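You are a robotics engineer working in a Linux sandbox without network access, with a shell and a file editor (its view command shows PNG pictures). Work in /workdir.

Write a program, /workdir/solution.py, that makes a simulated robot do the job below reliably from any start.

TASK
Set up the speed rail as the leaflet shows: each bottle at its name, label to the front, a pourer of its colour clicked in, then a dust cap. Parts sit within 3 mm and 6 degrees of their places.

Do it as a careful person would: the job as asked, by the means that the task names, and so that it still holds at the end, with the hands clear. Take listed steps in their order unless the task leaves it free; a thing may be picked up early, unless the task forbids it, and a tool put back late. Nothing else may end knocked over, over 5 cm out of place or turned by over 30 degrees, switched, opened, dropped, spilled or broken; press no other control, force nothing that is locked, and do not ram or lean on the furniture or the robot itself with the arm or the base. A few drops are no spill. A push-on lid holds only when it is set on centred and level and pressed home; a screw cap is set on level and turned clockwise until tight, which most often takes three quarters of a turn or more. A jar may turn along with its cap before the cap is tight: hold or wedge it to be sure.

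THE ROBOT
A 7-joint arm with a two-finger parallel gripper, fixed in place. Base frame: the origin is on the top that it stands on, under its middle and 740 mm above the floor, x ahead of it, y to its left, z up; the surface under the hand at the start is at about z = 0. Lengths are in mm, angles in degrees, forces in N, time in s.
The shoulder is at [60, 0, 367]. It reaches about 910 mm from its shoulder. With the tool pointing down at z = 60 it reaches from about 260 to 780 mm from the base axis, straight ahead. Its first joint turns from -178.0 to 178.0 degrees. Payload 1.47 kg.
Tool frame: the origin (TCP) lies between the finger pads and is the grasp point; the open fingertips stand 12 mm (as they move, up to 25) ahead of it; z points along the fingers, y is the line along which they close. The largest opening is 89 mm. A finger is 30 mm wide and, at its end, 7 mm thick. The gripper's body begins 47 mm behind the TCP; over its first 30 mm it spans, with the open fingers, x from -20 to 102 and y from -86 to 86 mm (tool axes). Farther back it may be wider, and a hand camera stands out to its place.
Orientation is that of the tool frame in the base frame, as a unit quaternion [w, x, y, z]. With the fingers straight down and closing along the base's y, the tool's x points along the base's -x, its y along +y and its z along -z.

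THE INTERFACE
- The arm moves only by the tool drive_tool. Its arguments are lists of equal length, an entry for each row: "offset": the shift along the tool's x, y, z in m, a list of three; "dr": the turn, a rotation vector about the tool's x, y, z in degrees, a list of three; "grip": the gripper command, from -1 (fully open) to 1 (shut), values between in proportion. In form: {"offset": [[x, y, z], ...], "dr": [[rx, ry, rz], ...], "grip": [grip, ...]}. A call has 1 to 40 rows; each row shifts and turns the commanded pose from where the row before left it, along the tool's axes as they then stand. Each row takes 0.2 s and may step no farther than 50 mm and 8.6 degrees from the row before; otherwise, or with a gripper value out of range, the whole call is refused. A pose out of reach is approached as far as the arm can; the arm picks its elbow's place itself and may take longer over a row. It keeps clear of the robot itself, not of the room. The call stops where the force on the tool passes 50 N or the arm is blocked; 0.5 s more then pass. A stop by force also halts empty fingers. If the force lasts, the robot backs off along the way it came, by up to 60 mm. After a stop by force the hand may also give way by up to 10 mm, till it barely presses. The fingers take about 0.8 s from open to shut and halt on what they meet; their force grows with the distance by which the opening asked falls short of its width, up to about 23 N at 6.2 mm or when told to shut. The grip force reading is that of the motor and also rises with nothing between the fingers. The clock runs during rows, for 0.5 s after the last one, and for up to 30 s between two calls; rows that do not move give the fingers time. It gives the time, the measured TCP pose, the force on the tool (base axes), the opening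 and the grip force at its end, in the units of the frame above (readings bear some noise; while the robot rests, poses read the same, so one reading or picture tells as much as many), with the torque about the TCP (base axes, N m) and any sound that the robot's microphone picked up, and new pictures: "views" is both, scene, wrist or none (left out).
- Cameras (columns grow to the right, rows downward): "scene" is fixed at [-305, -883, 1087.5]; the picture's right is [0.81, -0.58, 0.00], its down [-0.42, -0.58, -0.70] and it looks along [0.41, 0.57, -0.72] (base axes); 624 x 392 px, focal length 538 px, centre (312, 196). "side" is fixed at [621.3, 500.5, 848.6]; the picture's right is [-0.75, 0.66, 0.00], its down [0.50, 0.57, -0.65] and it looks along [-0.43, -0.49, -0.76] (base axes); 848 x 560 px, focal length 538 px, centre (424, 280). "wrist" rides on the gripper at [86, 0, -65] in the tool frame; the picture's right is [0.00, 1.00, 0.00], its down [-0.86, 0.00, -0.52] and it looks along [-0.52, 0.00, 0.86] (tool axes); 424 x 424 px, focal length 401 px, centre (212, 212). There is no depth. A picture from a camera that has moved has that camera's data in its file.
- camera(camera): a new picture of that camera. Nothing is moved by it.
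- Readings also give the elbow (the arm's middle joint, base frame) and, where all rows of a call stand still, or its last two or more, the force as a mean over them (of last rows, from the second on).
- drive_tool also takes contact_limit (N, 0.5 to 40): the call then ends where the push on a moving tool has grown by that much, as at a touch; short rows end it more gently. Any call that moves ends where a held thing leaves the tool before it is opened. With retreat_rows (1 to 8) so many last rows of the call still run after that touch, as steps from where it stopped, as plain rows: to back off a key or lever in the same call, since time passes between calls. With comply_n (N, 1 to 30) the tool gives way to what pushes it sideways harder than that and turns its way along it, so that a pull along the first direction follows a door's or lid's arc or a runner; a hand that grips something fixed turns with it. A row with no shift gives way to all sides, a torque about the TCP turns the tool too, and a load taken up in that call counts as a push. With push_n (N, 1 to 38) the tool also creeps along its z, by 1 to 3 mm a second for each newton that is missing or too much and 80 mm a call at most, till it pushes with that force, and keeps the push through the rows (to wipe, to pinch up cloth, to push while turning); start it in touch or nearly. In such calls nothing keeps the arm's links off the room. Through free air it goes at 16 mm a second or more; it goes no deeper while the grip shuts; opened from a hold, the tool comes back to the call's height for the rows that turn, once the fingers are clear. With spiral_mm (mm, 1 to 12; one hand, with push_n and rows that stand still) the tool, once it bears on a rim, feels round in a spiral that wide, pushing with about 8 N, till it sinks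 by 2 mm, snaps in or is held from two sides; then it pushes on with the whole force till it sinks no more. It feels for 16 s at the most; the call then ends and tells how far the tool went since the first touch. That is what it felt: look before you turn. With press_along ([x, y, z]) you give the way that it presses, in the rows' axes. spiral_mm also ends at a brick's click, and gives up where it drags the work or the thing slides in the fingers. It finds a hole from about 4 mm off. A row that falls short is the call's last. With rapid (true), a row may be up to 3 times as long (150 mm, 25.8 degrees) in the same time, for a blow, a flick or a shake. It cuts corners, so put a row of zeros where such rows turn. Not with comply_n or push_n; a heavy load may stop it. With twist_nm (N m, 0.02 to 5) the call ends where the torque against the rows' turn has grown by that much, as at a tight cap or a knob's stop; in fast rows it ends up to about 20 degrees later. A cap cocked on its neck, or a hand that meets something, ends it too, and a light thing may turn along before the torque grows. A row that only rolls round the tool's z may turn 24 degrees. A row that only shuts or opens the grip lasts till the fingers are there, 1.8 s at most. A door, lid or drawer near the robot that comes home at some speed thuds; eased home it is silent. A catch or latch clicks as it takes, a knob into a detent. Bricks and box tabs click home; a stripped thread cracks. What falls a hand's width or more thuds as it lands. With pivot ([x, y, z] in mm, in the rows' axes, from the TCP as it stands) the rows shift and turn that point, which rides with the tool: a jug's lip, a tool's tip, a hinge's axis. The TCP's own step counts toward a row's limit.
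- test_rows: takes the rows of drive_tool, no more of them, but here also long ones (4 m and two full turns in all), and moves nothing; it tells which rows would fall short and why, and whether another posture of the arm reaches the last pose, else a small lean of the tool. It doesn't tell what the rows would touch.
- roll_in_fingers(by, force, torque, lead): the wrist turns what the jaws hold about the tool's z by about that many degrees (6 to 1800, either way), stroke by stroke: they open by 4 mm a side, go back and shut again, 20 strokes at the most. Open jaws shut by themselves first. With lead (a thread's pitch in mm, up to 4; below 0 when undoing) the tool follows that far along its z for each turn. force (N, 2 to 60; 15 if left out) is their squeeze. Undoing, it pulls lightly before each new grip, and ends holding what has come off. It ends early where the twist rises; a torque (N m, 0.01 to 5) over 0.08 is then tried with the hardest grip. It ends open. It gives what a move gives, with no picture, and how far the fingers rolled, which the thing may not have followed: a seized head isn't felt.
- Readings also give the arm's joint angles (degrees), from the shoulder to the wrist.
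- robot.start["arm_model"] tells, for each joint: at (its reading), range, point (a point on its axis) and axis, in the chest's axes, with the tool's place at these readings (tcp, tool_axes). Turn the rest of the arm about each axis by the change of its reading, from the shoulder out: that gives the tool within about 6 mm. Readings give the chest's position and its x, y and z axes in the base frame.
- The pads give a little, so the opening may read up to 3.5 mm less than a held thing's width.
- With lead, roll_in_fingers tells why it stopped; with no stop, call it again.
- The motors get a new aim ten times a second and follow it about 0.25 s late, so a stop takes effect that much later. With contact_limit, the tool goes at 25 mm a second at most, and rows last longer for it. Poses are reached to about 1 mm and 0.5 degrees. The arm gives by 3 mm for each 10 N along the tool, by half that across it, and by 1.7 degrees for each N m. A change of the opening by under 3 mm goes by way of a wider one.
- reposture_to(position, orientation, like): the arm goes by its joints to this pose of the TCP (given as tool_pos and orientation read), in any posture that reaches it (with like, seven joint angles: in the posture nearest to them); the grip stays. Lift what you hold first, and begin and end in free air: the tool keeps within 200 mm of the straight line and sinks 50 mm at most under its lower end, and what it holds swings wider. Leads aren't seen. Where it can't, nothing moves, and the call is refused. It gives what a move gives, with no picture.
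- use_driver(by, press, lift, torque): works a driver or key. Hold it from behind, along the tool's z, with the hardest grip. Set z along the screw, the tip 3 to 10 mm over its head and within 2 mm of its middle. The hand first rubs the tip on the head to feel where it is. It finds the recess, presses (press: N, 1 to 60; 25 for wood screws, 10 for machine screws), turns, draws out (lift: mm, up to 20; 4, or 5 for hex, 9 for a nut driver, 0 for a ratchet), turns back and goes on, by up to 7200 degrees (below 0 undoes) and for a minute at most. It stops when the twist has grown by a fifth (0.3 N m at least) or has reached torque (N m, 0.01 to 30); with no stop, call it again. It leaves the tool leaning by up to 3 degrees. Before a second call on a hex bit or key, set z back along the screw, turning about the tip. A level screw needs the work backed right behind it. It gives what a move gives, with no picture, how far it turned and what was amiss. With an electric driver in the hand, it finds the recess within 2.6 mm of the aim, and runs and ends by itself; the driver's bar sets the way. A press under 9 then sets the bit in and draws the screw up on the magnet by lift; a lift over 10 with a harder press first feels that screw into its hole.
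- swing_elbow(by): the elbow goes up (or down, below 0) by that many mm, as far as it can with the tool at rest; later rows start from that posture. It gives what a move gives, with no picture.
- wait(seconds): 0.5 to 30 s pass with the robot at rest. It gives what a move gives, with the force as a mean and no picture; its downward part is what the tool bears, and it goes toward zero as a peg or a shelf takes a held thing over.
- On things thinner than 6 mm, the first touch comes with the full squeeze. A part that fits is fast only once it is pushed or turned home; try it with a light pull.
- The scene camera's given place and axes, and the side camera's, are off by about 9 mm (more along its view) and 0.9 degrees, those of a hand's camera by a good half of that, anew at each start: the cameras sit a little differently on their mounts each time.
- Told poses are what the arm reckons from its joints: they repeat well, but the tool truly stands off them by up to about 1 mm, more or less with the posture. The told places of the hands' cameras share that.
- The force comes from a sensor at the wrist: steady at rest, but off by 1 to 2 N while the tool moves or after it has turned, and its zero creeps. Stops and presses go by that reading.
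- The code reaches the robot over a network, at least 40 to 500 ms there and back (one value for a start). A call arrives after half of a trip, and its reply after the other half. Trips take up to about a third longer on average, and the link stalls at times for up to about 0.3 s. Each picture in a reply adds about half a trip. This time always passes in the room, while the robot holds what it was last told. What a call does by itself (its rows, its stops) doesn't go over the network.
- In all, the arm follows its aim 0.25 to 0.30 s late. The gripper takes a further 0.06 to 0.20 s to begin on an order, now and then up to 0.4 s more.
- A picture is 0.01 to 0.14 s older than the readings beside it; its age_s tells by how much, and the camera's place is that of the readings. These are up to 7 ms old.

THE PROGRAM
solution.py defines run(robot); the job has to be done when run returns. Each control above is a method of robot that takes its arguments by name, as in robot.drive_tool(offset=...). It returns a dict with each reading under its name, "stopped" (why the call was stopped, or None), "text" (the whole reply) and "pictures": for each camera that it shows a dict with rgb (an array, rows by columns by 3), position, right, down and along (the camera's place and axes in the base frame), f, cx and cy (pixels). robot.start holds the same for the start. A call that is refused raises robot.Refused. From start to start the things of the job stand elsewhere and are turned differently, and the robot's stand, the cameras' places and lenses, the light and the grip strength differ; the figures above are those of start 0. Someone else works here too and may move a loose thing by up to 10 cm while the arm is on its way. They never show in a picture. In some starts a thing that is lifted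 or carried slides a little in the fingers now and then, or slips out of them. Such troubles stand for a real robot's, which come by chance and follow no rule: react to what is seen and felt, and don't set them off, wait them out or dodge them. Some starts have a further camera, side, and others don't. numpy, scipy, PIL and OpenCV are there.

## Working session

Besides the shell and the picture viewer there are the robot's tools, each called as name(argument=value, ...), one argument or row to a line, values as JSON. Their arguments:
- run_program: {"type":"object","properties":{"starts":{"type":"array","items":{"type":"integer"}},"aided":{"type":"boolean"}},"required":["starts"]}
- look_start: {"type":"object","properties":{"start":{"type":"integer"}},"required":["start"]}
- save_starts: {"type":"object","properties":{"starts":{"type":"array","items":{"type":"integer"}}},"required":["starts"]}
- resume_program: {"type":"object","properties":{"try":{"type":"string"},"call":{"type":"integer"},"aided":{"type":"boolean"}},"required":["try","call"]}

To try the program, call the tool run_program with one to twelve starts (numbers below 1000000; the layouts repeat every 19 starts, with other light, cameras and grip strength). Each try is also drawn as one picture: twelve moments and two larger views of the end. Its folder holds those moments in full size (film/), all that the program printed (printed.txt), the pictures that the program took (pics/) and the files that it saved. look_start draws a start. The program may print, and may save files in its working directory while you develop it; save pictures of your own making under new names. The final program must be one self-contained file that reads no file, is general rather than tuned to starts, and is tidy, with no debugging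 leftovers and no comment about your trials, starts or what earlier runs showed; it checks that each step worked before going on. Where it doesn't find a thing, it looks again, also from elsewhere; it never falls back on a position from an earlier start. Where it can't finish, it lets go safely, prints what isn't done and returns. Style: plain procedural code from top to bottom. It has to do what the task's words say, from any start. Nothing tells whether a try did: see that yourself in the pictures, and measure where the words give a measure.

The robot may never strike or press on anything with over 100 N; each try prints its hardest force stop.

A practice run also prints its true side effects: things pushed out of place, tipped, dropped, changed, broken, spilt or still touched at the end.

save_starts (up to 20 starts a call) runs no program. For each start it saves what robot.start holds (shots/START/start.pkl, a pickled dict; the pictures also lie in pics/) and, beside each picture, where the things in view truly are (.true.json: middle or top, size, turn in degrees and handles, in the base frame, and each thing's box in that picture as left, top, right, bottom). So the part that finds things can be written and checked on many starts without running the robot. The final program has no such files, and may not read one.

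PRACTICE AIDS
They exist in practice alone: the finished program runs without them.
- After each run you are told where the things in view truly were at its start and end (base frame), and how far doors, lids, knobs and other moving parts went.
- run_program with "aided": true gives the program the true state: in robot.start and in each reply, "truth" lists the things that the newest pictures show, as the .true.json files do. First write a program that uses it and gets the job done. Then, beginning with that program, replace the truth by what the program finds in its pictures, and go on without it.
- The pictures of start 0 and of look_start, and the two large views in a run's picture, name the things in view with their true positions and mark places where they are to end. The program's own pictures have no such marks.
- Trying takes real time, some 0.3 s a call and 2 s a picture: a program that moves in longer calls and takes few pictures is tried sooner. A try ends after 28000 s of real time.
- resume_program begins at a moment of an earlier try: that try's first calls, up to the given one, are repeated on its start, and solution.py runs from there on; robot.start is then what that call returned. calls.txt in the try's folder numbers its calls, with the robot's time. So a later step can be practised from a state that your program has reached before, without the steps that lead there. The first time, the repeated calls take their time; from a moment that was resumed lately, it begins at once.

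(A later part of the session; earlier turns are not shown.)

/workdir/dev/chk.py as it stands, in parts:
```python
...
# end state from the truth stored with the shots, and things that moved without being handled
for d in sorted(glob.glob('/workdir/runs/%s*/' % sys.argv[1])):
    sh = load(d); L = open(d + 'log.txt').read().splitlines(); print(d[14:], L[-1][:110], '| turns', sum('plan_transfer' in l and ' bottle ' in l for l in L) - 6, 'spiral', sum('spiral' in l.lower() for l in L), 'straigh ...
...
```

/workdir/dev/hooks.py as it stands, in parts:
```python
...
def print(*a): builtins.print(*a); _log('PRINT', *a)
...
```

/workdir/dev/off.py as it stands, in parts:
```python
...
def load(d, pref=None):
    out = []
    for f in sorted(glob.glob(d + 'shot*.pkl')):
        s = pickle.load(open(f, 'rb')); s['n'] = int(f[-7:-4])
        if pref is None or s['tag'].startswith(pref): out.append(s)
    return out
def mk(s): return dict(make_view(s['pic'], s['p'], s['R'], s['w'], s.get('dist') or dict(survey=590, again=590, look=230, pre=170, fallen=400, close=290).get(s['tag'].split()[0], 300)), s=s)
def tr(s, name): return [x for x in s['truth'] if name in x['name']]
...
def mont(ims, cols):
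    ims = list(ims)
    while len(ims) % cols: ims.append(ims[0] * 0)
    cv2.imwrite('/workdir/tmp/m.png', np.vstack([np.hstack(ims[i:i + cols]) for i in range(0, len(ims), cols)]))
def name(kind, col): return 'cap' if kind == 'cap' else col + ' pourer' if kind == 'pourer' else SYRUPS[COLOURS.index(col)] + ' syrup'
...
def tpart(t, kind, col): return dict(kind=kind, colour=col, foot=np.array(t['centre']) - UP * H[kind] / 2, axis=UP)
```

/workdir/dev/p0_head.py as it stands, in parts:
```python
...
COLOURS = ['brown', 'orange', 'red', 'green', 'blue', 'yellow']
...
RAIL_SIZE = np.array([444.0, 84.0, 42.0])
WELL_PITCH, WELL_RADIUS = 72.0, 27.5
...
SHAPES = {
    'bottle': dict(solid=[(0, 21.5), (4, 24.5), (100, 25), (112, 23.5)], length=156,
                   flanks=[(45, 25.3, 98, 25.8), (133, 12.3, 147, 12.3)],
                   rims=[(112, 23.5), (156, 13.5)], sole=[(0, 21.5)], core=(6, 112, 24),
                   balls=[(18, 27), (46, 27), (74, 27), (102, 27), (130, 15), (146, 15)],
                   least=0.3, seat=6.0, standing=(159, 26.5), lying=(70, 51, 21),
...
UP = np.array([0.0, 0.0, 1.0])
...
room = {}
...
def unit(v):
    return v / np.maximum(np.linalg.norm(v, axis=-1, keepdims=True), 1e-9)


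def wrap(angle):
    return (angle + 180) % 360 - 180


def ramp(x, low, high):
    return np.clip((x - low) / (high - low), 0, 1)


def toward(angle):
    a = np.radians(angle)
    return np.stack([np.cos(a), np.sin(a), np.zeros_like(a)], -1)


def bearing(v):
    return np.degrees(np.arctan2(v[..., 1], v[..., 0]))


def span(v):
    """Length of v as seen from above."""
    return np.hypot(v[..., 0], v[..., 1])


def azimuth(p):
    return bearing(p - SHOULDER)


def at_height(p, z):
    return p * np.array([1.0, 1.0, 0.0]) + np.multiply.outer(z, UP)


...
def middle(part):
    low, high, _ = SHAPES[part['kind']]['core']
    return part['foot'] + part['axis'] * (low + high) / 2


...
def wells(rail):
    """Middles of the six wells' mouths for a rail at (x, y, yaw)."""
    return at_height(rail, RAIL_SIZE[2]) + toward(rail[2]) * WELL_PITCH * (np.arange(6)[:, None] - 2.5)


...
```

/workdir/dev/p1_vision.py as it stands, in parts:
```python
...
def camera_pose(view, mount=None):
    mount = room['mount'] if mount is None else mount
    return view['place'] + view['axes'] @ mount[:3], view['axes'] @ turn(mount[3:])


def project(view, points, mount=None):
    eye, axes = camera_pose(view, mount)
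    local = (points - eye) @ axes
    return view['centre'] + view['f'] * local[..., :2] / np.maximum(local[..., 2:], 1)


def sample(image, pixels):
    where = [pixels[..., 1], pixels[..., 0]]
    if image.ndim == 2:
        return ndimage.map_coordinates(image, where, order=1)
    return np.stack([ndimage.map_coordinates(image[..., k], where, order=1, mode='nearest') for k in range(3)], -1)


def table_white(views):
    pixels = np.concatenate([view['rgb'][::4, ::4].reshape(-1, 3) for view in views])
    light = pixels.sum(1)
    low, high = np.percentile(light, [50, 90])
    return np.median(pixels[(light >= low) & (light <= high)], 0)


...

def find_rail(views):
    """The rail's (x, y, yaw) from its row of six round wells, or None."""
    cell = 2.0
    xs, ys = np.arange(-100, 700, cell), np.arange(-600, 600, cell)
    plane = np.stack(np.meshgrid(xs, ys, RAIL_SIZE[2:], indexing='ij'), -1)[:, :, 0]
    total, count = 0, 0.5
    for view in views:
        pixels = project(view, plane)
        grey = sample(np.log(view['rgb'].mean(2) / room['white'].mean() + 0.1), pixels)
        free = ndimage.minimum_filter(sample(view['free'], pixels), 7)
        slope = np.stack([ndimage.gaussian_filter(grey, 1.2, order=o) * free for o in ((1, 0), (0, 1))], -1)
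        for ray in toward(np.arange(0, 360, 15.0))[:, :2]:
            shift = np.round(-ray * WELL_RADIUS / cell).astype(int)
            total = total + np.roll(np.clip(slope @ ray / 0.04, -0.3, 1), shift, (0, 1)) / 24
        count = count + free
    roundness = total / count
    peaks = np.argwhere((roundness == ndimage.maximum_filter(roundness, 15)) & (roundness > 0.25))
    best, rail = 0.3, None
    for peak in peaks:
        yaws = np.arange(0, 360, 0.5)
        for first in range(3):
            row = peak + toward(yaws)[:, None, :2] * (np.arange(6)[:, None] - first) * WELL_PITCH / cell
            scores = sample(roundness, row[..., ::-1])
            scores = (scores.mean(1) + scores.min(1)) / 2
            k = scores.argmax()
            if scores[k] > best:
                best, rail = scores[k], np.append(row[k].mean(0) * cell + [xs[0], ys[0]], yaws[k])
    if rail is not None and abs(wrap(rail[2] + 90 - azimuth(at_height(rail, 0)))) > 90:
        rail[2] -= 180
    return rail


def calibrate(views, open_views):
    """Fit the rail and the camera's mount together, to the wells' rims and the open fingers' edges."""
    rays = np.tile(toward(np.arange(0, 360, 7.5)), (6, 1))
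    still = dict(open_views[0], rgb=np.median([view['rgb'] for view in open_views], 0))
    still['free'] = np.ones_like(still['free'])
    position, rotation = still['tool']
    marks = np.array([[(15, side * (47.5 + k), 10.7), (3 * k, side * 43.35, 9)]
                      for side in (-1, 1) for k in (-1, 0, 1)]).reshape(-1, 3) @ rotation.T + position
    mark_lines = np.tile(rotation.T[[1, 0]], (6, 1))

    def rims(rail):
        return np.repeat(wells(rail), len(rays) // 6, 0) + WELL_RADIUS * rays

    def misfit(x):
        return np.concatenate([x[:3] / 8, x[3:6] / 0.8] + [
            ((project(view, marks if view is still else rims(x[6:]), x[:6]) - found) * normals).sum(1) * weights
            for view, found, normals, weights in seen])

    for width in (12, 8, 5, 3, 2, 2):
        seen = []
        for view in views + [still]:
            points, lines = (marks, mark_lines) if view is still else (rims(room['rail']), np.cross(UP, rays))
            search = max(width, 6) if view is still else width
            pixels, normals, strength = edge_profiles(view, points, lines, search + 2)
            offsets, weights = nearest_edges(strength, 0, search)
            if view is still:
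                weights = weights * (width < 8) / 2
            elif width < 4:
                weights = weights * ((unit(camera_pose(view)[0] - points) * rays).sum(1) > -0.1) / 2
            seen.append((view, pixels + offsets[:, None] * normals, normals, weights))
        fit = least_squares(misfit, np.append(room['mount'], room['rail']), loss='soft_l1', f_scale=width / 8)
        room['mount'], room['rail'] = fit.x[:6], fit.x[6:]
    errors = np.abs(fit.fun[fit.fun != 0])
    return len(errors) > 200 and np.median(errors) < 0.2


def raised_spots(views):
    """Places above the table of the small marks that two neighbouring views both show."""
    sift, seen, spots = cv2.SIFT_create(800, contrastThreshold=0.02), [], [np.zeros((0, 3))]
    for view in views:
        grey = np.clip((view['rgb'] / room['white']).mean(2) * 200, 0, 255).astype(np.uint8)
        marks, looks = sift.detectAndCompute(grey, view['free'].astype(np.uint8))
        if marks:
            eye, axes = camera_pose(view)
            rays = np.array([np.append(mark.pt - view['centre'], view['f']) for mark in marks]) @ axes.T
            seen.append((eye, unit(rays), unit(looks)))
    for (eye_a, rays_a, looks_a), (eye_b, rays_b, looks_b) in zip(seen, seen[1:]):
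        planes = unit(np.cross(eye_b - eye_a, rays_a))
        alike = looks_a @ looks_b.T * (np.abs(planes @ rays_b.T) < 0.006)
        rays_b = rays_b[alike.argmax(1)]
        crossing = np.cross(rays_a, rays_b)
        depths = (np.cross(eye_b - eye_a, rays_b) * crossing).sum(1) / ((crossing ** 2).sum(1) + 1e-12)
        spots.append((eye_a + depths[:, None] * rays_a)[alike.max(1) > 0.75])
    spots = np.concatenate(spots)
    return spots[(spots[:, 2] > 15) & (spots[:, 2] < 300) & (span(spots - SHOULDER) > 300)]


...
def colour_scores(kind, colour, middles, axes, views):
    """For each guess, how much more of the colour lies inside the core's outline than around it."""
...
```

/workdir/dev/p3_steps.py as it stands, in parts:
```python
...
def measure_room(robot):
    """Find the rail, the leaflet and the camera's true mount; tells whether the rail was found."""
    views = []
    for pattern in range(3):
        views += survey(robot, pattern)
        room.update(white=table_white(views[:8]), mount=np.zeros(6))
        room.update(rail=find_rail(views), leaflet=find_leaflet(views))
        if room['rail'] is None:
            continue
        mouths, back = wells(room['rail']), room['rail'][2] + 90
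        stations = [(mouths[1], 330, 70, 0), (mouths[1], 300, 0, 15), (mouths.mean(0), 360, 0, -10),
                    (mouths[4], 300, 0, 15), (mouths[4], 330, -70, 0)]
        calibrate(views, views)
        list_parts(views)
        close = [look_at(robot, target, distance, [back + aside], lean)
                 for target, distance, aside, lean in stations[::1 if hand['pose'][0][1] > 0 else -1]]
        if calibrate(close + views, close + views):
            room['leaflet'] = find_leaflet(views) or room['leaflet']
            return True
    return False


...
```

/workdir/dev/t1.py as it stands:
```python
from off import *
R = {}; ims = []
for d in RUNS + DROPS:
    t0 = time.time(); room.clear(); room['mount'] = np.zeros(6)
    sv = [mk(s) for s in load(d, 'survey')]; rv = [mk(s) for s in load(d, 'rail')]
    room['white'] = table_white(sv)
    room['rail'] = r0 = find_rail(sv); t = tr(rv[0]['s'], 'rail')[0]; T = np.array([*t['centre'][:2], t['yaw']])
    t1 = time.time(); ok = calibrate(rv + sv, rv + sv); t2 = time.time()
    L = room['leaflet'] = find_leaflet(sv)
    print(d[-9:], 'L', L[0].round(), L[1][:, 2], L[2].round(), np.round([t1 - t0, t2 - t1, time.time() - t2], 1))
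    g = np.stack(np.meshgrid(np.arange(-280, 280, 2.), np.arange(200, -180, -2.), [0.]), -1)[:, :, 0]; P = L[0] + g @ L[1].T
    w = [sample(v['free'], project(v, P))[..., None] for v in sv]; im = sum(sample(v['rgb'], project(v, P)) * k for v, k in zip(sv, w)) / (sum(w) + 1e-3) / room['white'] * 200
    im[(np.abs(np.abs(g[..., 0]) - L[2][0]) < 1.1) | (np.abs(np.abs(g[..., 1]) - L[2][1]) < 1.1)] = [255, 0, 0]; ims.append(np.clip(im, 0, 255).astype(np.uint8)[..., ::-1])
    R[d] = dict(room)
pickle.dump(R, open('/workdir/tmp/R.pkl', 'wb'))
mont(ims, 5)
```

View /workdir/tmp/m.png

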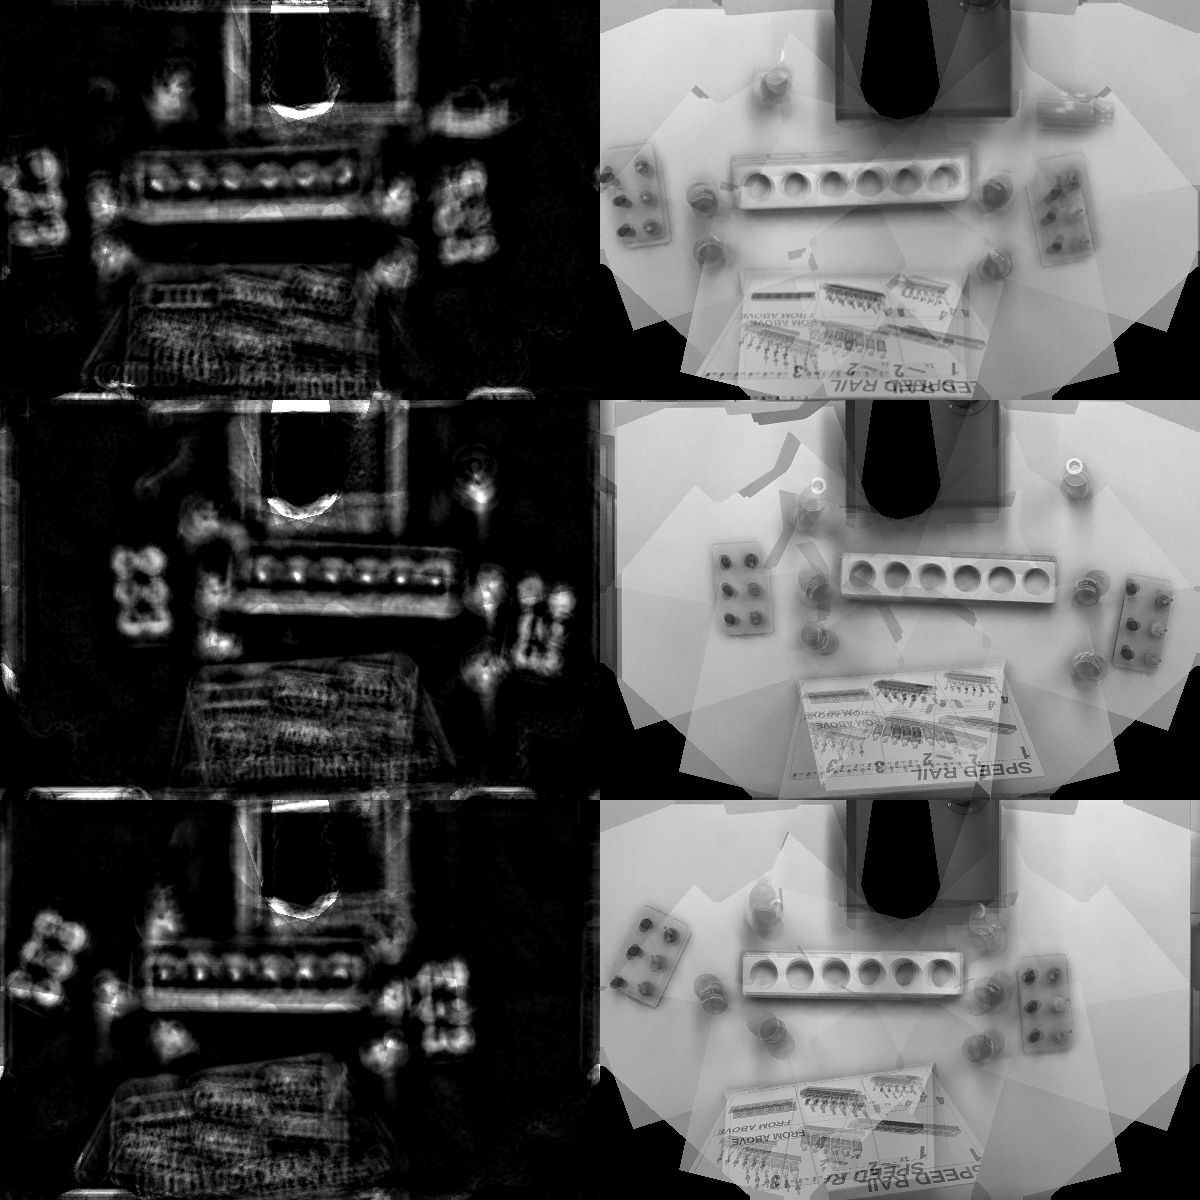

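```bash
cd /workdir/dev; python - <<'E'
s=open('p1_vision.py').read()
a=s.index('def find_rail'); b=s.index('def calibrate')
new='''def find_rail(views):
    """The rail's (x, y, yaw) from its row of six round wells, or None."""
    cell = 2.0
    xs, ys = np.arange(-200, 800, cell), np.arange(-700, 700, cell)
    plane = np.stack(np.meshgrid(xs, ys, RAIL_SIZE[2:], indexing='ij'), -1)[:, :, 0]
    total, count = 0, 0.5
    for view in views:
        pixels = project(view, plane)
        grey = sample(np.log(view['rgb'].mean(2) / room['white'].mean() + 0.1), pixels)
        free = ndimage.minimum_filter(sample(view['free'], pixels), 7)
        slope = np.stack([ndimage.gaussian_filter(grey, 1.2, order=o) * free for o in ((1, 0), (0, 1))], -1)
        sharp, across, ring = ramp(span(slope), 0.006, 0.02), unit(slope), 0
        for ray in toward(np.arange(0, 360, 15.0))[:, :2]:
            shift = np.round(-ray * WELL_RADIUS / cell).astype(int)
            ring = ring + np.roll(sharp * ramp(np.abs(across @ ray), 0.88, 0.97), shift, (0, 1)) / 24
        whole = ndimage.minimum_filter(free, int(1.5 * WELL_RADIUS / cell))
        total, count = total + whole * ndimage.maximum_filter(ring, 7), count + whole
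    roundness = ndimage.gaussian_filter(total / count, 1.5)
    best, rail, yaws = 0.12, None, np.arange(0, 360, 0.5)
    for peak in np.argwhere((roundness == ndimage.maximum_filter(roundness, 15)) & (roundness > 0.3)):
        for first in range(3):
            row = peak + toward(yaws)[:, None, :2] * (np.arange(0, 5.1, 0.5)[:, None] - first) * WELL_PITCH / cell
            along = sample(roundness, row[..., ::-1])
            scores = (along[:, ::2].mean(1) + along[:, ::2].min(1)) / 2 - along[:, 1::2].mean(1)
            k = scores.argmax()
            if scores[k] > best:
                best, rail = scores[k], np.append(row[k].mean(0) * cell + [xs[0], ys[0]], yaws[k])
    if rail is not None:
        rail[2] = wrap(rail[2] + 180 * (abs(wrap(rail[2] + 90 - azimuth(at_height(rail, 0)))) > 90))
    return rail


'''
open('p1_vision.py','w').write(s[:a]+new+s[b:])
E
cat > t12.py <<'E'
from off import *
import inspect
src=open('p1_vision.py').read(); src=src[src.index('def find_rail'):src.index('def calibrate')].replace('    return rail','    return rail,best,roundness')
exec(src)
ims=[]
for d in sorted(glob.glob('/workdir/runs/0[01]*/'))[6:]:
    room["mount"]=np.zeros(6); sh = load(d,'survey')[:8]; views = [mk(s) for s in sh[:8]]
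    room.update(white=table_white(views)); t0=time.time()
    r,b,im=find_rail(views); t=[x for s in sh for x in tr(s,'rail')][0]
    print(d[14:], (r-[*t['centre'][:2],t['yaw']]).round(1), round(b,2), round(time.time()-t0,1))
    if '012' in d: ims.append(np.clip(im*300,0,255).astype(np.uint8)[::2,::2])
mont(ims,4)
E
python t12.py
```

```text
008_start0/ [-1.6 -5.  -1. ] 0.62 0.7
008_start11/ [3.1 4.8 1. ] 0.56 0.7
008_start2/ [-5.5 -4.  -1.5] 0.61 0.8
008_start8/ [ 0.8 -2.8  0. ] 0.59 0.7
009_start12/ [-1.7  7.   1.5] 0.59 0.7
009_start13/ [5.2 4.9 0.5] 0.55 0.7
009_start14/ [-0.3  0.1  0. ] 0.67 0.7
009_start16/ [-2.  2.  0.] 0.59 0.6
009_start17/ [-3.6 -4.4 -1. ] 0.61 0.6
009_start4/ [3.4 5.2 0.5] 0.64 0.7
009_start6/ [-3.7 -1.2  0. ] 0.67 0.8
010_start0/ [-1.1 -5.  -1. ] 0.61 0.7
010_start3/ [-1.  -0.7 -0.5] 0.63 0.8
010_start7/ [-2.5  2.3  0.5] 0.67 0.7
010_start9/ [-1.7  0.1  0. ] 0.66 0.8
011_start0/ [-1.6 -3.  -1. ] 0.62 0.8
011_start1/ [-2.3  0.   0. ] 0.63 0.7
012_start19/ [10.3 -1.   0. ] 0.41 0.8
012_start21/ [ 1.5 -3.4 -1. ] 0.66 0.8
012_start22/ [-1.9 -3.9 -1. ] 0.61 0.8
012_start24/ [-11.3   1.    1. ] 0.51 0.7
012_start30/ [-1.8 -0.6 -1. ] 0.61 0.7
012_start31/ [-5.1  5.   1.5] 0.55 0.8
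012_start32/ [-1.4  1.4  0. ] 0.66 0.8
012_start35/ [-0.3  7.9  2. ] 0.59 0.8
```

View /workdir/tmp/m.png

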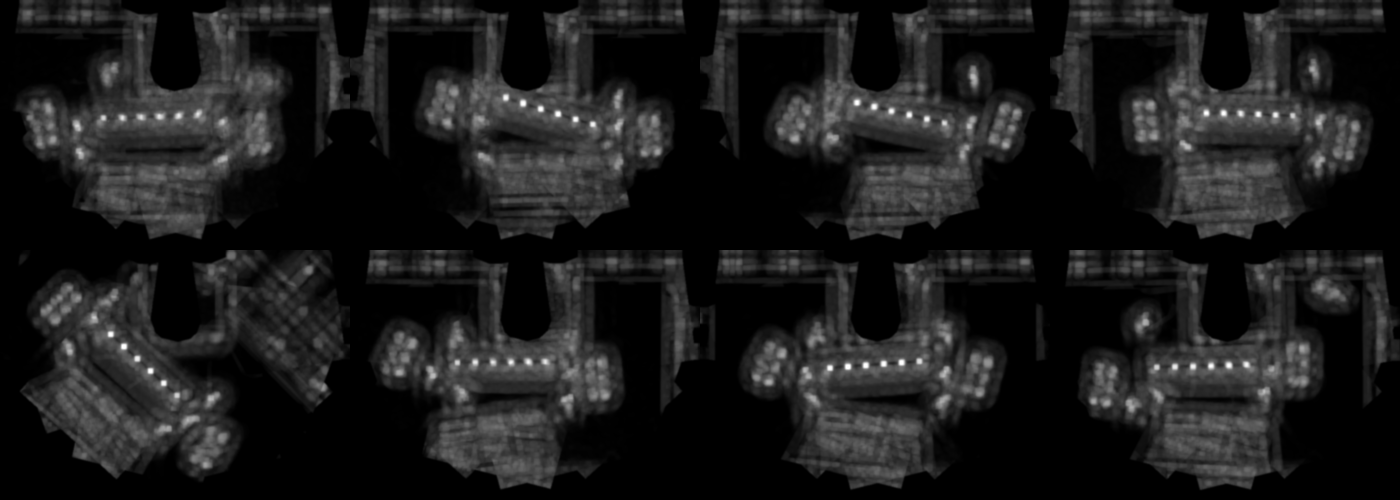

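```bash
cd /workdir/dev; sed -i 's/ndimage.maximum_filter(ring, 7)/ndimage.maximum_filter(ring, 9)/; s/best, rail, yaws = 0.12, None/best, rail, yaws = 0.18, None/' p1_vision.py
cat > t11.py <<'E'
from off import *
src=open('p1_vision.py').read(); src=src[src.index('def calibrate'):src.index('def raised_spots')].replace('    return len(errors)','    print("    n",len(errors),"med %.2f"%np.median(errors),end=" ")\n    return len(errors)')
exec(src)
rng=np.random.default_rng(1)
for d in sorted(glob.glob('/workdir/runs/01[12]*/')):
    room["mount"]=np.zeros(6); sh = load(d)[:13]
    t = [x for s in sh for x in tr(s,'rail')][0]; T=np.array([*t['centre'][:2],t['yaw']])
    print(d)
    m0=np.zeros(6)
    for k in range(4):
        room["mount"]=np.zeros(6)
        views = [mk(s) for s in sh[:8]]
        e=rng.normal(size=6)*[6,6,9,.7,.7,.7]*(k>0)
        for v in views:
            v['place'],v['axes']=camera_pose(v,m0+e)
        room.update(white=table_white(views), mount=np.zeros(6))
        room['rail']=r0=find_rail(views)
        if r0 is None: print('none',e); continue
        ok=calibrate(views, views); print(ok, (r0-T).round(1), (room['rail']-T).round(1), 'resid', room['mount']+e,'e',e)
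        if k==0: m0=room['mount']
E
python t11.py; cd ..; python - <<'E'
import glob,pickle
for n in (21,32,35):
    print(n,[(f[-7:-4],s['tag'][0],s['call']) for f in sorted(glob.glob('runs/012_start%d/shot*.pkl'%n)) for s in [pickle.load(open(f,'rb'))] if {21:285,32:385,35:270}[n]<s['call']<{21:365,32:462,35:352}[n] and s['tag']=='look_at'])
E
```

```text
/workdir/runs/011_start0/
    n 783 med 0.10 True [-0.9 -3.  -1. ] [0.6 0.8 0.4] resid [-2.27  3.24 -4.85  0.26 -0.48 -0.34] e [ 0.  0.  0. -0.  0.  0.]
    n 778 med 0.10 True [-0.4  4.8  1. ] [-0.9 -2.4 -0.5] resid [ 5.62 -1.19 -0.25 -0.08  0.04  0.9 ] e [-3.22  3.49  3.28  0.21  0.02  0.38]
    n 785 med 0.10 True [4.9 1.  1. ] [0.6 0.6 0.4] resid [-0.04 -0.54 -0.27 -0.04  0.03  0.04] e [-4.42 -0.98 -4.34  0.42  0.03 -0.2 ]
    n 784 med 0.10 True [-1.8 -1.  -0.5] [0.6 0.7 0.4] resid [-0.02 -0.05  0.02 -0.    0.01  0.01] e [-4.69 -1.54  0.07 -0.19  0.91  0.7 ]
/workdir/runs/011_start1/
    n 734 med 0.07 True [-2.3  0.   0. ] [ 1.9 -1.7 -0.8] resid [ 7.35  4.21 -0.95  0.74 -0.25 -0.04] e [-0. -0. -0. -0.  0.  0.]
    n 733 med 0.08 True [31.1 -4.  -1. ] [ 3.  -3.4 -1.4] resid [ 4.63 -1.79  0.55 -0.21 -0.03  0.64] e [12.71 -6.67 -3.4   1.43  0.45  0.46]
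    n 735 med 0.08 True [ 3.3 10.   1.5] [ 6.  -8.1 -3.1] resid [17.58 -1.67  0.4  -0.21 -0.16  2.36] e [-3.08 -9.89  1.51  0.08 -0.86 -0.48]
    n 735 med 0.08 True [6.2 2.  0.5] [ 1.5 -1.  -0.5] resid [-1.32 -2.85  1.01 -0.27 -0.02 -0.22] e [-0.43 -5.67 -0.88  0.07  0.02 -0.35]
/workdir/runs/012_start19/
    n 804 med 0.13 True [12.1 -3.  -0.5] [ 0.2 -0.4  0.2] resid [-0.81 14.4   2.06  0.01  0.57  0.01] e [ 0.  0.  0. -0.  0. -0.]
    n 807 med 0.11 True [ 4.3 -1.   0. ] [ 0.  -0.6  0.1] resid [ 1.13 -4.83  2.26 -0.49 -0.07  0.08] e [ 5.27 -6.43  8.23 -0.01 -0.87 -0.22]
    n 806 med 0.11 True [-9.4  1.   0.5] [0.9 1.  0.6] resid [-2.48 -3.55  1.24 -0.34 -0.02 -0.4 ] e [ 0.32  1.64 -8.84 -0.78  0.14 -0.33]
    n 804 med 0.12 True [-7.6 -7.  -1. ] [ 0.1 -0.2  0.2] resid [ 0.5  -5.06  2.73 -0.53 -0.1  -0.02] e [  1.41   4.56 -14.84   0.18   0.86  -0.21]
/workdir/runs/012_start21/
    n 736 med 0.09 True [ 1.5 -3.4 -1. ] [-1.   0.6 -0.3] resid [-4.1   4.1   0.85  0.24 -0.19 -0.01] e [-0.  0.  0.  0. -0. -0.]
    n 733 med 0.09 True [0.  8.  2.5] [-17.5  26.1   8.1] resid [-60.37   4.59   1.3   -0.06   0.42  -8.41] e [-0.66 -2.67  6.98  0.14 -1.14 -0.84]
    n 737 med 0.11 True [-3.6 -6.2 -2. ] [-1.4  1.3 -0.1] resid [-2.66  5.1  -2.06  0.49  0.11 -0.24] e [ 5.3   4.08 -5.76 -0.    0.31  0.33]
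    n 734 med 0.09 True [ -0.6 -12.9  -2.5] [-4.4  6.6  1.6] resid [-14.31   0.05  -0.38   0.03   0.17  -1.9 ] e [ 5.26  1.54 -0.85 -0.18  0.74 -1.58]
/workdir/runs/012_start22/
    n 716 med 0.10 True [-2.  -4.  -1.5] [ 1.  -2.3 -1. ] resid [1.49 3.94 5.04 0.53 0.07 0.91] e [-0.  0. -0.  0. -0.  0.]
    n 713 med 0.10 True [-1.2 -0.3  0.5] [ 1.  -2.3 -1. ] resid [-0.08 -0.09  0.06  0.01  0.01 -0.  ] e [-0.75  4.01 10.97  0.27 -0.61 -1.06]
    n 712 med 0.09 True [ 3.4 -8.9 -3. ] [ 2.6 -5.7 -2. ] resid [ 7.46 -2.27  1.85 -0.28 -0.07  1.  ] e [10.52 -0.67 -6.2   0.1  -0.13  0.6 ]
    n 712 med 0.09 True [1.4 3.1 0. ] [ 1.7 -4.2 -1.6] resid [ 3.45 -4.36  3.3  -0.49  0.02  0.51] e [ 0.2   0.08 -6.43  0.33 -0.72  0.47]
/workdir/runs/012_start24/
    n 758 med 0.07 True [-11.6   1.    0.5] [-2.2  2.4  0.9] resid [  0.03  -3.64 -12.59   0.81   0.17  -0.6 ] e [ 0. -0. -0.  0.  0. -0.]
    n 759 med 0.08 True [-13.3   7.    1. ] [-3.8  5.9  1.8] resid [-5.9   2.53 -1.75  0.27 -0.06 -0.96] e [-7.5   3.53 -7.57 -0.35 -0.24  0.37]
    n 761 med 0.07 True [-11.3   3.    1. ] [-4.5  7.3  2.2] resid [-9.24  0.18 -0.84  0.05  0.   -1.36] e [-2.43  1.67 -1.59 -0.59 -0.22 -0.67]
    n 761 med 0.08 True [9.4 9.  2. ] [-3.6  5.7  1.8] resid [-5.8   2.47 -2.14  0.26 -0.06 -0.9 ] e [ 0.04 -6.74 -9.84  1.02 -0.04 -0.04]
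/workdir/runs/012_start30/
    n 713 med 0.09 True [-2.9  0.4 -1.5] [ 1.   0.8 -0. ] resid [-3.51  3.9   2.28  0.34 -0.12 -0.42] e [ 0. -0. -0.  0.  0. -0.]
    n 708 med 0.10 True [-2.   2.6 -0.5] [-1.1 -2.7 -1. ] resid [ 7.44  6.76 -2.82  0.69 -0.08  0.98] e [ 5.   -3.54 -9.5  -0.63 -0.27  1.14]
    n 713 med 0.11 True [-1.3  2.5 -0.5] [2.4 2.4 0.5] resid [-4.14  6.83 -3.84  0.72  0.06 -0.5 ] e [ -7.05   0.96 -19.24  -0.     0.63  -0.17]
    n 714 med 0.11 True [-1.8 -7.1 -1.5] [2.3 2.4 0.5] resid [-3.8   6.95 -3.83  0.75  0.06 -0.5 ] e [-3.78  1.39  6.3   0.46  1.38  0.15]
/workdir/runs/012_start31/
    n 759 med 0.08 True [-4.6  5.   2. ] [-0.5  0.1  0.2] resid [ 2.79 -3.66  3.33  0.31  0.16 -0.32] e [-0. -0. -0.  0. -0.  0.]
    n 753 med 0.08 True [-9.1  7.   1.5] [1.3 4.  1.3] resid [-6.01  0.37  0.51  0.03 -0.14 -1.07] e [-10.03   4.98  -5.17  -0.82   0.45   0.92]
    n 755 med 0.08 True [ 12.1 -15.   -2. ] [1.8 4.9 1.6] resid [-8.91  0.18  0.39 -0.01 -0.08 -1.37] e [ 2.96  0.97 -8.39  2.01  0.62 -0.8 ]
    n 759 med 0.08 True [0.1 7.  2. ] [-0.5  0.1  0.2] resid [ 0.04  0.06 -0.01  0.   -0.   -0.  ] e [ -4.68   0.52 -13.99   0.12  -0.32   0.86]
/workdir/runs/012_start32/
    n 780 med 0.10 True [-1.4  1.4  0. ] [-0.  -0.4 -0.5] resid [3.52 7.17 5.02 0.69 0.08 0.49] e [ 0. -0.  0. -0.  0.  0.]
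none [ 3.29 -6.39 16.46  1.41 -0.75  0.26]
    n 788 med 0.10 True [8.9 8.9 1. ] [0.  1.4 0. ] resid [-3.78  0.64 -0.17  0.03  0.04 -0.53] e [ -4.04  -0.14 -11.39   1.31  -0.68  -0.21]
    n 783 med 0.10 True [-1.3 -2.9 -1.5] [0.1 6.7 1.6] resid [-15.15   2.03  -1.23   0.22   0.15  -2.07] e [ 3.01 -3.89 -2.15 -0.39 -0.09 -0.82]
/workdir/runs/012_start35/
    n 734 med 0.11 True [-0.7  7.9  1.5] [-3.5 -6.  -2.1] resid [21.44  6.37  4.02  0.7   0.08  2.41] e [-0. -0. -0.  0. -0.  0.]
    n 735 med 0.11 True [-4.  2.  0.] [-3.6 -6.2 -2.1] resid [ 0.04 -0.08 -0.04  0.02  0.02  0.04] e [-1.94 -0.82 -5.98 -0.37 -0.89  0.36]
    n 729 med 0.10 True [ 4.6 -4.  -1. ] [-2.3 -3.5 -1.4] resid [-4.46 -0.5  -0.22 -0.04 -0.   -0.69] e [-6.86 -4.48  3.23  0.28 -0.28 -1.41]
    n 731 med 0.12 True [-2.1 -8.  -1. ] [-22.6 -35.2 -10.9] resid [63.82  7.96 -0.21  0.13 -0.41  8.87] e [  2.52   1.56 -12.71   0.54  -0.49  -0.79]
21 [('070', 'l', 294), ('071', 'l', 296), ('080', 'l', 318), ('081', 'l', 320), ('090', 'l', 342), ('091', 'l', 344)]
32 [('097', 'l', 391), ('098', 'l', 393), ('107', 'l', 414), ('108', 'l', 416), ('117', 'l', 436), ('118', 'l', 438), ('127', 'l', 458), ('128', 'l', 460)]
35 [('067', 'l', 277), ('068', 'l', 279), ('077', 'l', 301), ('078', 'l', 303), ('087', 'l', 325), ('088', 'l', 327), ('097', 'l', 349), ('098', 'l', 351)]
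```

```bash
cd /workdir/dev; python - <<'E'
s=open('p1_vision.py').read()
s=s.replace("ndimage.maximum_filter(ring, 9)","ndimage.maximum_filter(ring, 13)")
s=s.replace("roundness = ndimage.gaussian_filter(total / count, 1.5)","roundness = ndimage.gaussian_filter(total / count, 2.5)")
s=s.replace("""        return np.repeat(wells(rail), len(rays) // 6, 0) + WELL_RADIUS * rays
""","""        return np.repeat(wells(rail), len(angles) // 6, 0) + WELL_RADIUS * toward(rail[2] + angles)
""")
s=s.replace("    rays = np.tile(toward(np.arange(0, 360, 7.5)), (6, 1))\n","    angles = np.arange(0, 6 * 360, 7.5)\n")
s=s.replace("""        seen = []
        for view in views + [still]:""","""        seen, rays = [], toward(room['rail'][2] + angles)
        for view in views + [still]:""")
s=s.replace("def calibrate(views, open_views):","def calibrate(views):").replace("open_views","views")
s=s.replace("return len(errors) > 200 and np.median(errors) < 0.2","return len(errors) > 300 and np.median(errors) < 0.2 and np.linalg.norm(room['mount'][:3]) < 40")
open('p1_vision.py','w').write(s)
E
sed -i 's/calibrate(views, views)/calibrate(views)/; s/calibrate(close + views, close + views)/calibrate(close + views)/' t11.py p3_steps.py; sed -i 's/calibrate(rv + sv, rv + sv)/calibrate(rv + sv)/' t1.py;  python t11.py | cut -c1-130; cd ..; python dev/shots.py 012_start21 4 0.8 70 71 80 81; cp tmp/m.png tmp/a.png; python dev/shots.py 012_start32 2 0.8 97 98; cp tmp/m.png tmp/b.png;  python dev/shots.py 012_start35 2 0.8 67 68; python -c "
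import cv2,numpy as np
a,b,c=[cv2.imread('tmp/%s.png'%k) for k in 'abm']; cv2.imwrite('tmp/m.png',np.vstack([a,np.hstack([b,c])]))"
```

```text
/workdir/runs/011_start0/
    n 782 med 0.10 True [-3.7 -3.1 -0.5] [0.5 0.4 0.3] resid [-2.55  2.52 -4.88  0.21 -0.39 -0.25] e [ 0.  0.  0. -0.  0.  0.]
    n 783 med 0.10 True [-2.   2.7  1.5] [0.5 0.4 0.3] resid [-0.02 -0.    0.02  0.   -0.01 -0.01] e [-3.22  3.49  3.28  0.21  0.0
    n 782 med 0.10 True [ 2.4 -1.2  1.5] [1.7 1.7 0.8] resid [-4.51  0.99 -2.48  0.16  0.13 -0.49] e [-4.42 -0.98 -4.34  0.42  0.0
    n 782 med 0.10 True [-4.9 -1.2  0.5] [0.6 0.7 0.4] resid [ 0.27  0.66  0.06  0.06 -0.08 -0.08] e [-4.69 -1.54  0.07 -0.19  0.9
/workdir/runs/011_start1/
    n 736 med 0.08 True [-2.6  0.  -0.5] [ 1.6 -1.2 -0.6] resid [ 5.91  1.4   0.18  0.46 -0.22 -0.21] e [-0. -0. -0. -0.  0.  0.]
none [12.71 -6.67 -3.4   1.43  0.45  0.46]
    n 739 med 0.08 True [ 2.4 12.   3. ] [0.6 0.5 0. ] resid [-4.56  0.87 -0.93  0.1   0.03 -0.62] e [-3.08 -9.89  1.51  0.08 -0.8
    n 736 med 0.08 True [4.1 2.  0.5] [ 1.5 -0.9 -0.5] resid [ 0.03 -0.06 -0.04 -0.   -0.06 -0.07] e [-0.43 -5.67 -0.88  0.07  0.0
/workdir/runs/012_start19/
    n 812 med 0.12 True [11.6 -1.  -1. ] [-0.2 -0.8  0.1] resid [ 2.63 14.34  2.65 -0.02  0.33  0.18] e [ 0.  0.  0. -0.  0. -0.]
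    n 811 med 0.12 True [ 5.6 -1.  -1. ] [-0.  -0.5  0.1] resid [-0.36 -0.95  0.29 -0.09 -0.02 -0.07] e [ 5.27 -6.43  8.23 -0.01 -
    n 815 med 0.12 True [-11.2   0.9   1.5] [ 0.5 -0.   0.3] resid [-3.66 -8.52  2.4  -0.79  0.17 -0.29] e [ 0.32  1.64 -8.84 -0.7
    n 809 med 0.12 True [-7.9 -7.  -1.5] [1.1 1.4 0.7] resid [-7.52 -0.49 -0.62 -0.02  0.26 -0.71] e [  1.41   4.56 -14.84   0.18 
/workdir/runs/012_start21/
    n 739 med 0.09 True [ 1.5 -3.4 -1. ] [-1.   0.7 -0.3] resid [-4.08  4.11  0.85  0.25 -0.2  -0.02] e [-0.  0.  0.  0. -0. -0.]
    n 737 med 0.09 True [0.5 8.4 3. ] [-2.5  3.5  0.5] resid [-6.67 -1.82  0.74 -0.18  0.07 -0.87] e [-0.66 -2.67  6.98  0.14 -1.1
    n 737 med 0.09 True [-3.6 -6.2 -2. ] [-1.1  1.1 -0.2] resid [-0.41  0.27 -0.64  0.04 -0.03 -0.1 ] e [ 5.3   4.08 -5.76 -0.    
    n 734 med 0.09 True [  0.6 -13.1  -2.5] [-6.3  9.7  2.6] resid [-21.37   1.38  -0.88   0.15   0.23  -2.88] e [ 5.26  1.54 -0.8
/workdir/runs/012_start22/
    n 712 med 0.10 True [-2.4 -4.  -1.5] [ 1.  -2.3 -1.1] resid [1.48 3.94 5.02 0.54 0.08 0.92] e [-0.  0. -0.  0. -0.  0.]
    n 712 med 0.10 True [-1.8 -0.1 -0.5] [ 0.9 -2.3 -1. ] resid [-0.05 -0.09  0.06  0.01 -0.01 -0.02] e [-0.75  4.01 10.97  0.27 -
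    n 707 med 0.09 True [ 3.4 -8.9 -3. ] [ 2.6 -5.8 -2.1] resid [ 7.54 -2.28  1.94 -0.29 -0.08  1.  ] e [10.52 -0.67 -6.2   0.1  -
    n 707 med 0.09 True [ 1.5  3.6 -1. ] [ 1.7 -4.2 -1.6] resid [ 3.44 -4.39  3.27 -0.49  0.01  0.5 ] e [ 0.2   0.08 -6.43  0.33 -
/workdir/runs/012_start24/
    n 760 med 0.07 True [-11.9   1.    0. ] [-2.6  2.9  1. ] resid [ -1.37  -3.96 -12.14   0.77   0.19  -0.77] e [ 0. -0. -0.  0. 
    n 760 med 0.07 True [-14.6   7.    2. ] [-4.1  6.3  2. ] resid [-5.63  1.41 -0.99  0.15 -0.06 -0.91] e [-7.5   3.53 -7.57 -0.3
    n 757 med 0.07 True [-11.9   3.    0. ] [-4.9  8.   2.5] resid [-9.41  0.17 -0.97  0.05 -0.   -1.39] e [-2.43  1.67 -1.59 -0.5
    n 762 med 0.07 True [6.9 9.  1.5] [-3.7  5.8  1.8] resid [-4.56  2.93 -2.6   0.31 -0.09 -0.77] e [ 0.04 -6.74 -9.84  1.02 -0.0
/workdir/runs/012_start30/
    n 713 med 0.09 True [-2.9  0.4 -1.5] [ 0.7  0.2 -0.2] resid [-2.29  6.65  1.07  0.62 -0.14 -0.27] e [ 0. -0. -0.  0.  0. -0.]
    n 707 med 0.10 True [-3.8  2.9 -1.5] [-1.2 -2.8 -1.1] resid [ 6.46  4.24 -1.68  0.43 -0.06  0.87] e [ 5.   -3.54 -9.5  -0.63 -
    n 713 med 0.09 True [-3.8  3.4 -1. ] [0.9 1.1 0. ] resid [-1.33 -1.09  1.73 -0.18 -0.02 -0.21] e [ -7.05   0.96 -19.24  -0.   
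    n 713 med 0.09 True [-2.7 -8.7 -1.5] [ 0.8  1.  -0. ] resid [-0.98 -0.9   1.74 -0.13 -0.   -0.16] e [-3.78  1.39  6.3   0.46  
/workdir/runs/012_start31/
    n 754 med 0.08 True [-5.1  5.   1.5] [-0.5  0.2  0.2] resid [ 2.8  -3.65  3.34  0.31  0.15 -0.32] e [-0. -0. -0.  0. -0.  0.]
    n 753 med 0.08 True [-8.1  7.   2. ] [1.7 4.8 1.6] resid [-7.56  0.05  0.63 -0.01 -0.14 -1.31] e [-10.03   4.98  -5.17  -0.82 
    n 754 med 0.07 True [  6.1 -15.   -2. ] [1.5 4.4 1.5] resid [-7.66  2.1  -0.47  0.19 -0.1  -1.22] e [ 2.96  0.97 -8.39  2.01  
    n 754 med 0.08 True [-0.8  7.   2.5] [-0.5  0.2  0.2] resid [ 0.04  0.06 -0.01  0.   -0.   -0.  ] e [ -4.68   0.52 -13.99   0.
/workdir/runs/012_start32/
    n 786 med 0.10 True [-3.5  1.1  0. ] [0.2 1.4 0. ] resid [-0.41  6.58  4.54  0.66  0.13 -0.04] e [ 0. -0.  0. -0.  0.  0.]
none [ 3.29 -6.39 16.46  1.41 -0.75  0.26]
    n 785 med 0.10 True [9.9 8.8 2.5] [0.1 1.5 0.1] resid [ 0.18  0.92  0.14  0.03 -0.02 -0.03] e [ -4.04  -0.14 -11.39   1.31  -0
    n 786 med 0.11 True [-1.  -1.3 -0.5] [0.2 1.4 0.1] resid [-0.02 -0.05 -0.02 -0.   -0.01 -0.02] e [ 3.01 -3.89 -2.15 -0.39 -0.0
/workdir/runs/012_start35/
    n 731 med 0.12 True [-1.3  6.1  1.5] [0.6 1.7 0.2] resid [5.38 6.09 3.33 0.75 0.21 0.2 ] e [-0. -0. -0.  0. -0.  0.]
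    n 728 med 0.11 True [-0.1 10.2  2.5] [ 0.1  1.  -0.1] resid [ 1.46 -2.99  1.63 -0.32 -0.    0.21] e [-1.94 -0.82 -5.98 -0.37 -
    n 731 med 0.12 True [8.3 4.  0.5] [2.8 6.7 1.5] resid [-9.51  0.91  0.31  0.07  0.01 -1.38] e [-6.86 -4.48  3.23  0.28 -0.28 -
    n 731 med 0.12 True [-0.7 -0.1  1.5] [0.8 2.2 0.3] resid [-0.45  2.13 -0.44  0.18 -0.04 -0.14] e [  2.52   1.56 -12.71   0.54 
```

View /workdir/tmp/m.png

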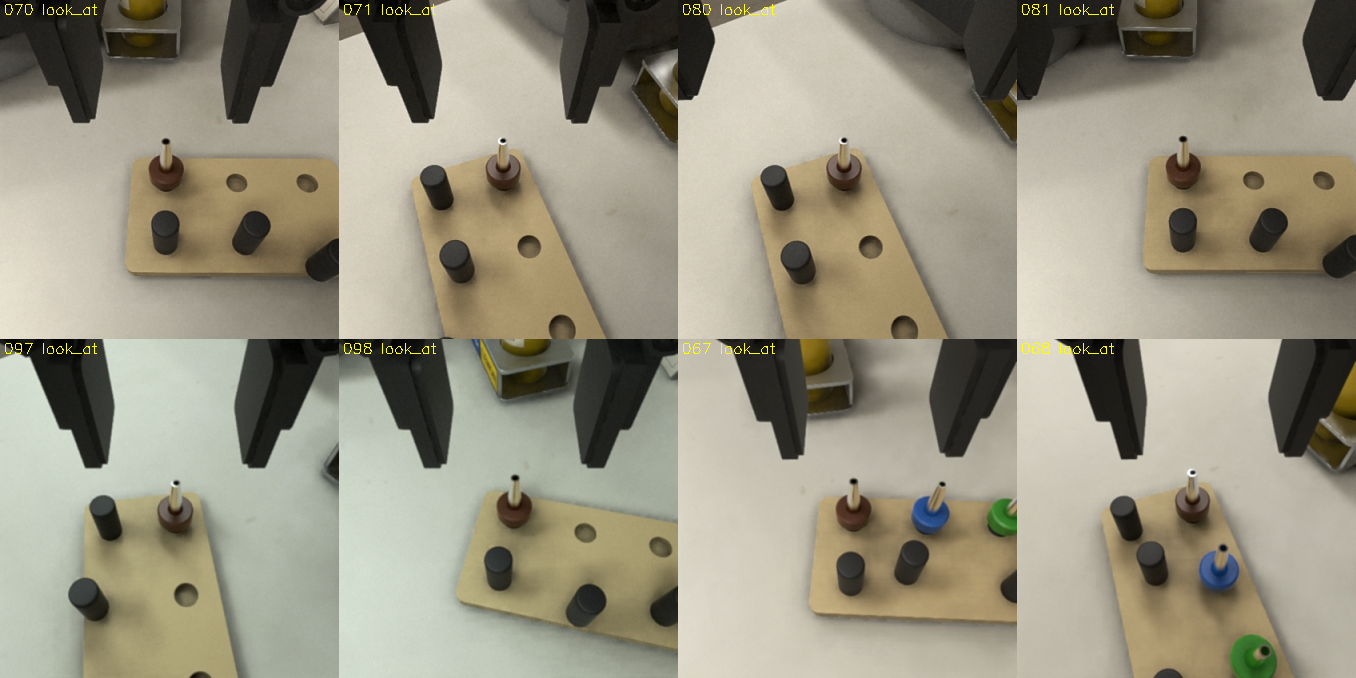

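```bash
cd /workdir/dev; cat > t13.py <<'E'
from off import *
# colour statistics of cores in close views and surveys, with own/rival scores
kind=sys.argv[1]
out={c:[] for c in COLOURS}
for d in sorted(glob.glob('/workdir/runs/%s*/'%sys.argv[2])):
    if d.endswith(('012_start19/','012_start24/')): continue
    sh=load(d); R=sh[-1]['room']; room.update(R)
    for s in sh:
        if s['tag'] not in('look_at','survey') or not s['truth']: continue
        v=None
        for col in COLOURS:
            for t in tr(s,name(kind,col)):
                if abs(t['centre'][2]-dict(pourer=37,bottle=78)[kind])>2: continue
                v=v or mk(s); p=tpart(t,kind,col); uv=project(v,middle(p))
                if np.abs(uv-212).max()>(30 if s['tag']=='look_at' else 130): continue
                sc=[colour_scores(kind,c,middle(p)[None],UP[None],[v])[0] for c in COLOURS]
                near=unit(at_height(camera_pose(v)[0]-p['foot'],0)); r=SHAPES[kind]['core'][2]
                pts=middle(p)+0.75*r*toward(bearing(near)+np.arange(-90,91,15.))+3*UP
                rgb=np.median(sample(v['rgb'],project(v,pts)),0)/room['white']
                h,sa,va=cv2.cvtColor(rgb[None,None].astype(np.float32),cv2.COLOR_RGB2HSV)[0,0]
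                own=sc.pop(COLOURS.index(col))
                out[col].append([s['tag']=='survey',wrap(h) if col!='blue' else h,sa,va,sa*va,own,max(sc),own-max(sc)])
for c in COLOURS:
    a=np.array(out[c])
    for k in (0,1):
        b=a[a[:,0]==k,1:]; print(c,'survey' if k else 'close',len(b),' '.join('%s %.2f %.2f %.2f |'%(n,*np.percentile(b[:,i],[0,50,100])) for i,n in enumerate(['H','S','V','C','own','riv','d'])))
E
python t13.py pourer '01[12]'; python t13.py bottle '01[12]'
```

```text
brown close 34 H -4.55 11.71 20.35 | S 0.11 0.32 0.58 | V 0.38 0.49 0.62 | C 0.06 0.14 0.22 | own 0.14 0.42 0.68 | riv 0.00 0.02 0.35 | d 0.14 0.25 0.60 |
brown survey 36 H 8.74 18.09 26.06 | S 0.24 0.42 0.56 | V 0.36 0.42 0.53 | C 0.10 0.18 0.24 | own 0.28 0.72 0.85 | riv 0.00 0.02 0.38 | d 0.28 0.61 0.85 |
orange close 16 H 16.37 21.31 25.46 | S 0.45 0.67 0.85 | V 0.87 0.99 1.17 | C 0.44 0.63 0.90 | own 0.43 0.69 0.78 | riv 0.00 0.00 0.02 | d 0.42 0.67 0.78 |
orange survey 10 H 21.61 24.40 25.83 | S 0.74 0.85 0.90 | V 0.77 0.93 1.00 | C 0.58 0.77 0.88 | own 0.79 0.83 0.87 | riv 0.00 0.00 0.03 | d 0.77 0.81 0.87 |
red close 16 H -8.02 -4.31 -2.80 | S 0.41 0.61 0.81 | V 0.74 0.85 0.96 | C 0.32 0.51 0.69 | own 0.55 0.71 0.78 | riv 0.00 0.00 0.00 | d 0.55 0.71 0.78 |
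red survey 12 H -3.76 -2.98 -2.68 | S 0.56 0.72 0.79 | V 0.64 0.75 0.86 | C 0.38 0.56 0.64 | own 0.76 0.86 0.87 | riv 0.00 0.00 0.00 | d 0.76 0.86 0.87 |
brown close 23 H 11.80 19.23 25.28 | S 0.17 0.28 0.36 | V 0.23 0.30 0.42 | C 0.06 0.09 0.14 | own 0.44 0.71 0.87 | riv 0.00 0.00 0.03 | d 0.44 0.70 0.87 |
brown survey 19 H 13.63 17.49 25.76 | S 0.16 0.20 0.37 | V 0.30 0.38 0.52 | C 0.06 0.08 0.13 | own 0.68 0.74 0.87 | riv 0.00 0.00 0.05 | d 0.68 0.74 0.87 |
orange close 16 H 17.80 20.80 22.31 | S 0.55 0.67 0.73 | V 0.50 0.73 1.06 | C 0.31 0.48 0.73 | own 0.51 0.85 0.87 | riv 0.00 0.06 0.35 | d 0.16 0.79 0.87 |
orange survey 15 H 16.72 19.24 21.03 | S 0.46 0.55 0.61 | V 0.60 0.76 1.04 | C 0.32 0.39 0.61 | own 0.36 0.76 0.84 | riv 0.00 0.08 0.35 | d 0.12 0.61 0.82 |
red close 21 H -2.35 0.18 6.39 | S 0.30 0.56 0.63 | V 0.38 0.53 0.69 | C 0.14 0.29 0.41 | own 0.62 0.84 0.87 | riv 0.00 0.05 0.38 | d 0.44 0.78 0.87 |
red survey 13 H -0.82 0.27 0.90 | S 0.36 0.47 0.51 | V 0.54 0.63 0.71 | C 0.22 0.30 0.36 | own 0.68 0.80 0.87 | riv 0.00 0.09 0.31 | d 0.52 0.74 0.83 |
green close 19 H 48.17 110.91 115.61 | S 0.19 0.41 0.69 | V 0.34 0.42 0.75 | C 0.14 0.17 0.42 | own 0.82 0.87 0.87 | riv 0.00 0.00 0.00 | d 0.82 0.87 0.87 |
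green survey 18 H 38.62 113.29 116.23 | S 0.19 0.32 0.39 | V 0.42 0.53 0.82 | C 0.13 0.16 0.23 | own 0.77 0.82 0.86 | riv 0.00 0.00 0.00 | d 0.77 0.82 0.86 |
blue close 19 H 217.59 221.22 226.92 | S 0.33 0.46 0.63 | V 0.34 0.49 0.62 | C 0.12 0.20 0.36 | own 0.76 0.84 0.87 | riv 0.00 0.00 0.11 | d 0.73 0.83 0.87 |
blue survey 14 H 218.81 222.03 269.72 | S 0.12 0.41 0.47 | V 0.50 0.61 0.71 | C 0.08 0.25 0.32 | own 0.71 0.79 0.87 | riv 0.00 0.00 0.01 | d 0.71 0.79 0.87 |
yellow close 19 H 40.21 44.94 52.26 | S 0.15 0.59 0.77 | V 0.51 0.69 1.11 | C 0.14 0.35 0.69 | own 0.68 0.84 0.87 | riv 0.00 0.00 0.04 | d 0.64 0.84 0.87 |
yellow survey 12 H 43.28 46.85 52.03 | S 0.42 0.53 0.62 | V 0.60 0.81 1.02 | C 0.31 0.39 0.54 | own 0.19 0.69 0.87 | riv 0.00 0.00 0.02 | d 0.19 0.69 0.87 |Traceback (most recent call last):
  File "/workdir/dev/t13.py", line 26, in <module>
    b=a[a[:,0]==k,1:]; print(c,'survey' if k else 'close',len(b),' '.join('%s %.2f %.2f %.2f |'%(n,*np.percentile(b[:,i],[0,50,100])) for i,n in enumerate(['H','S','V','C','own','riv','d'])))
        ~^^^^^
IndexError: too many indices for array: array is 1-dimensional, but 2 were indexed
```

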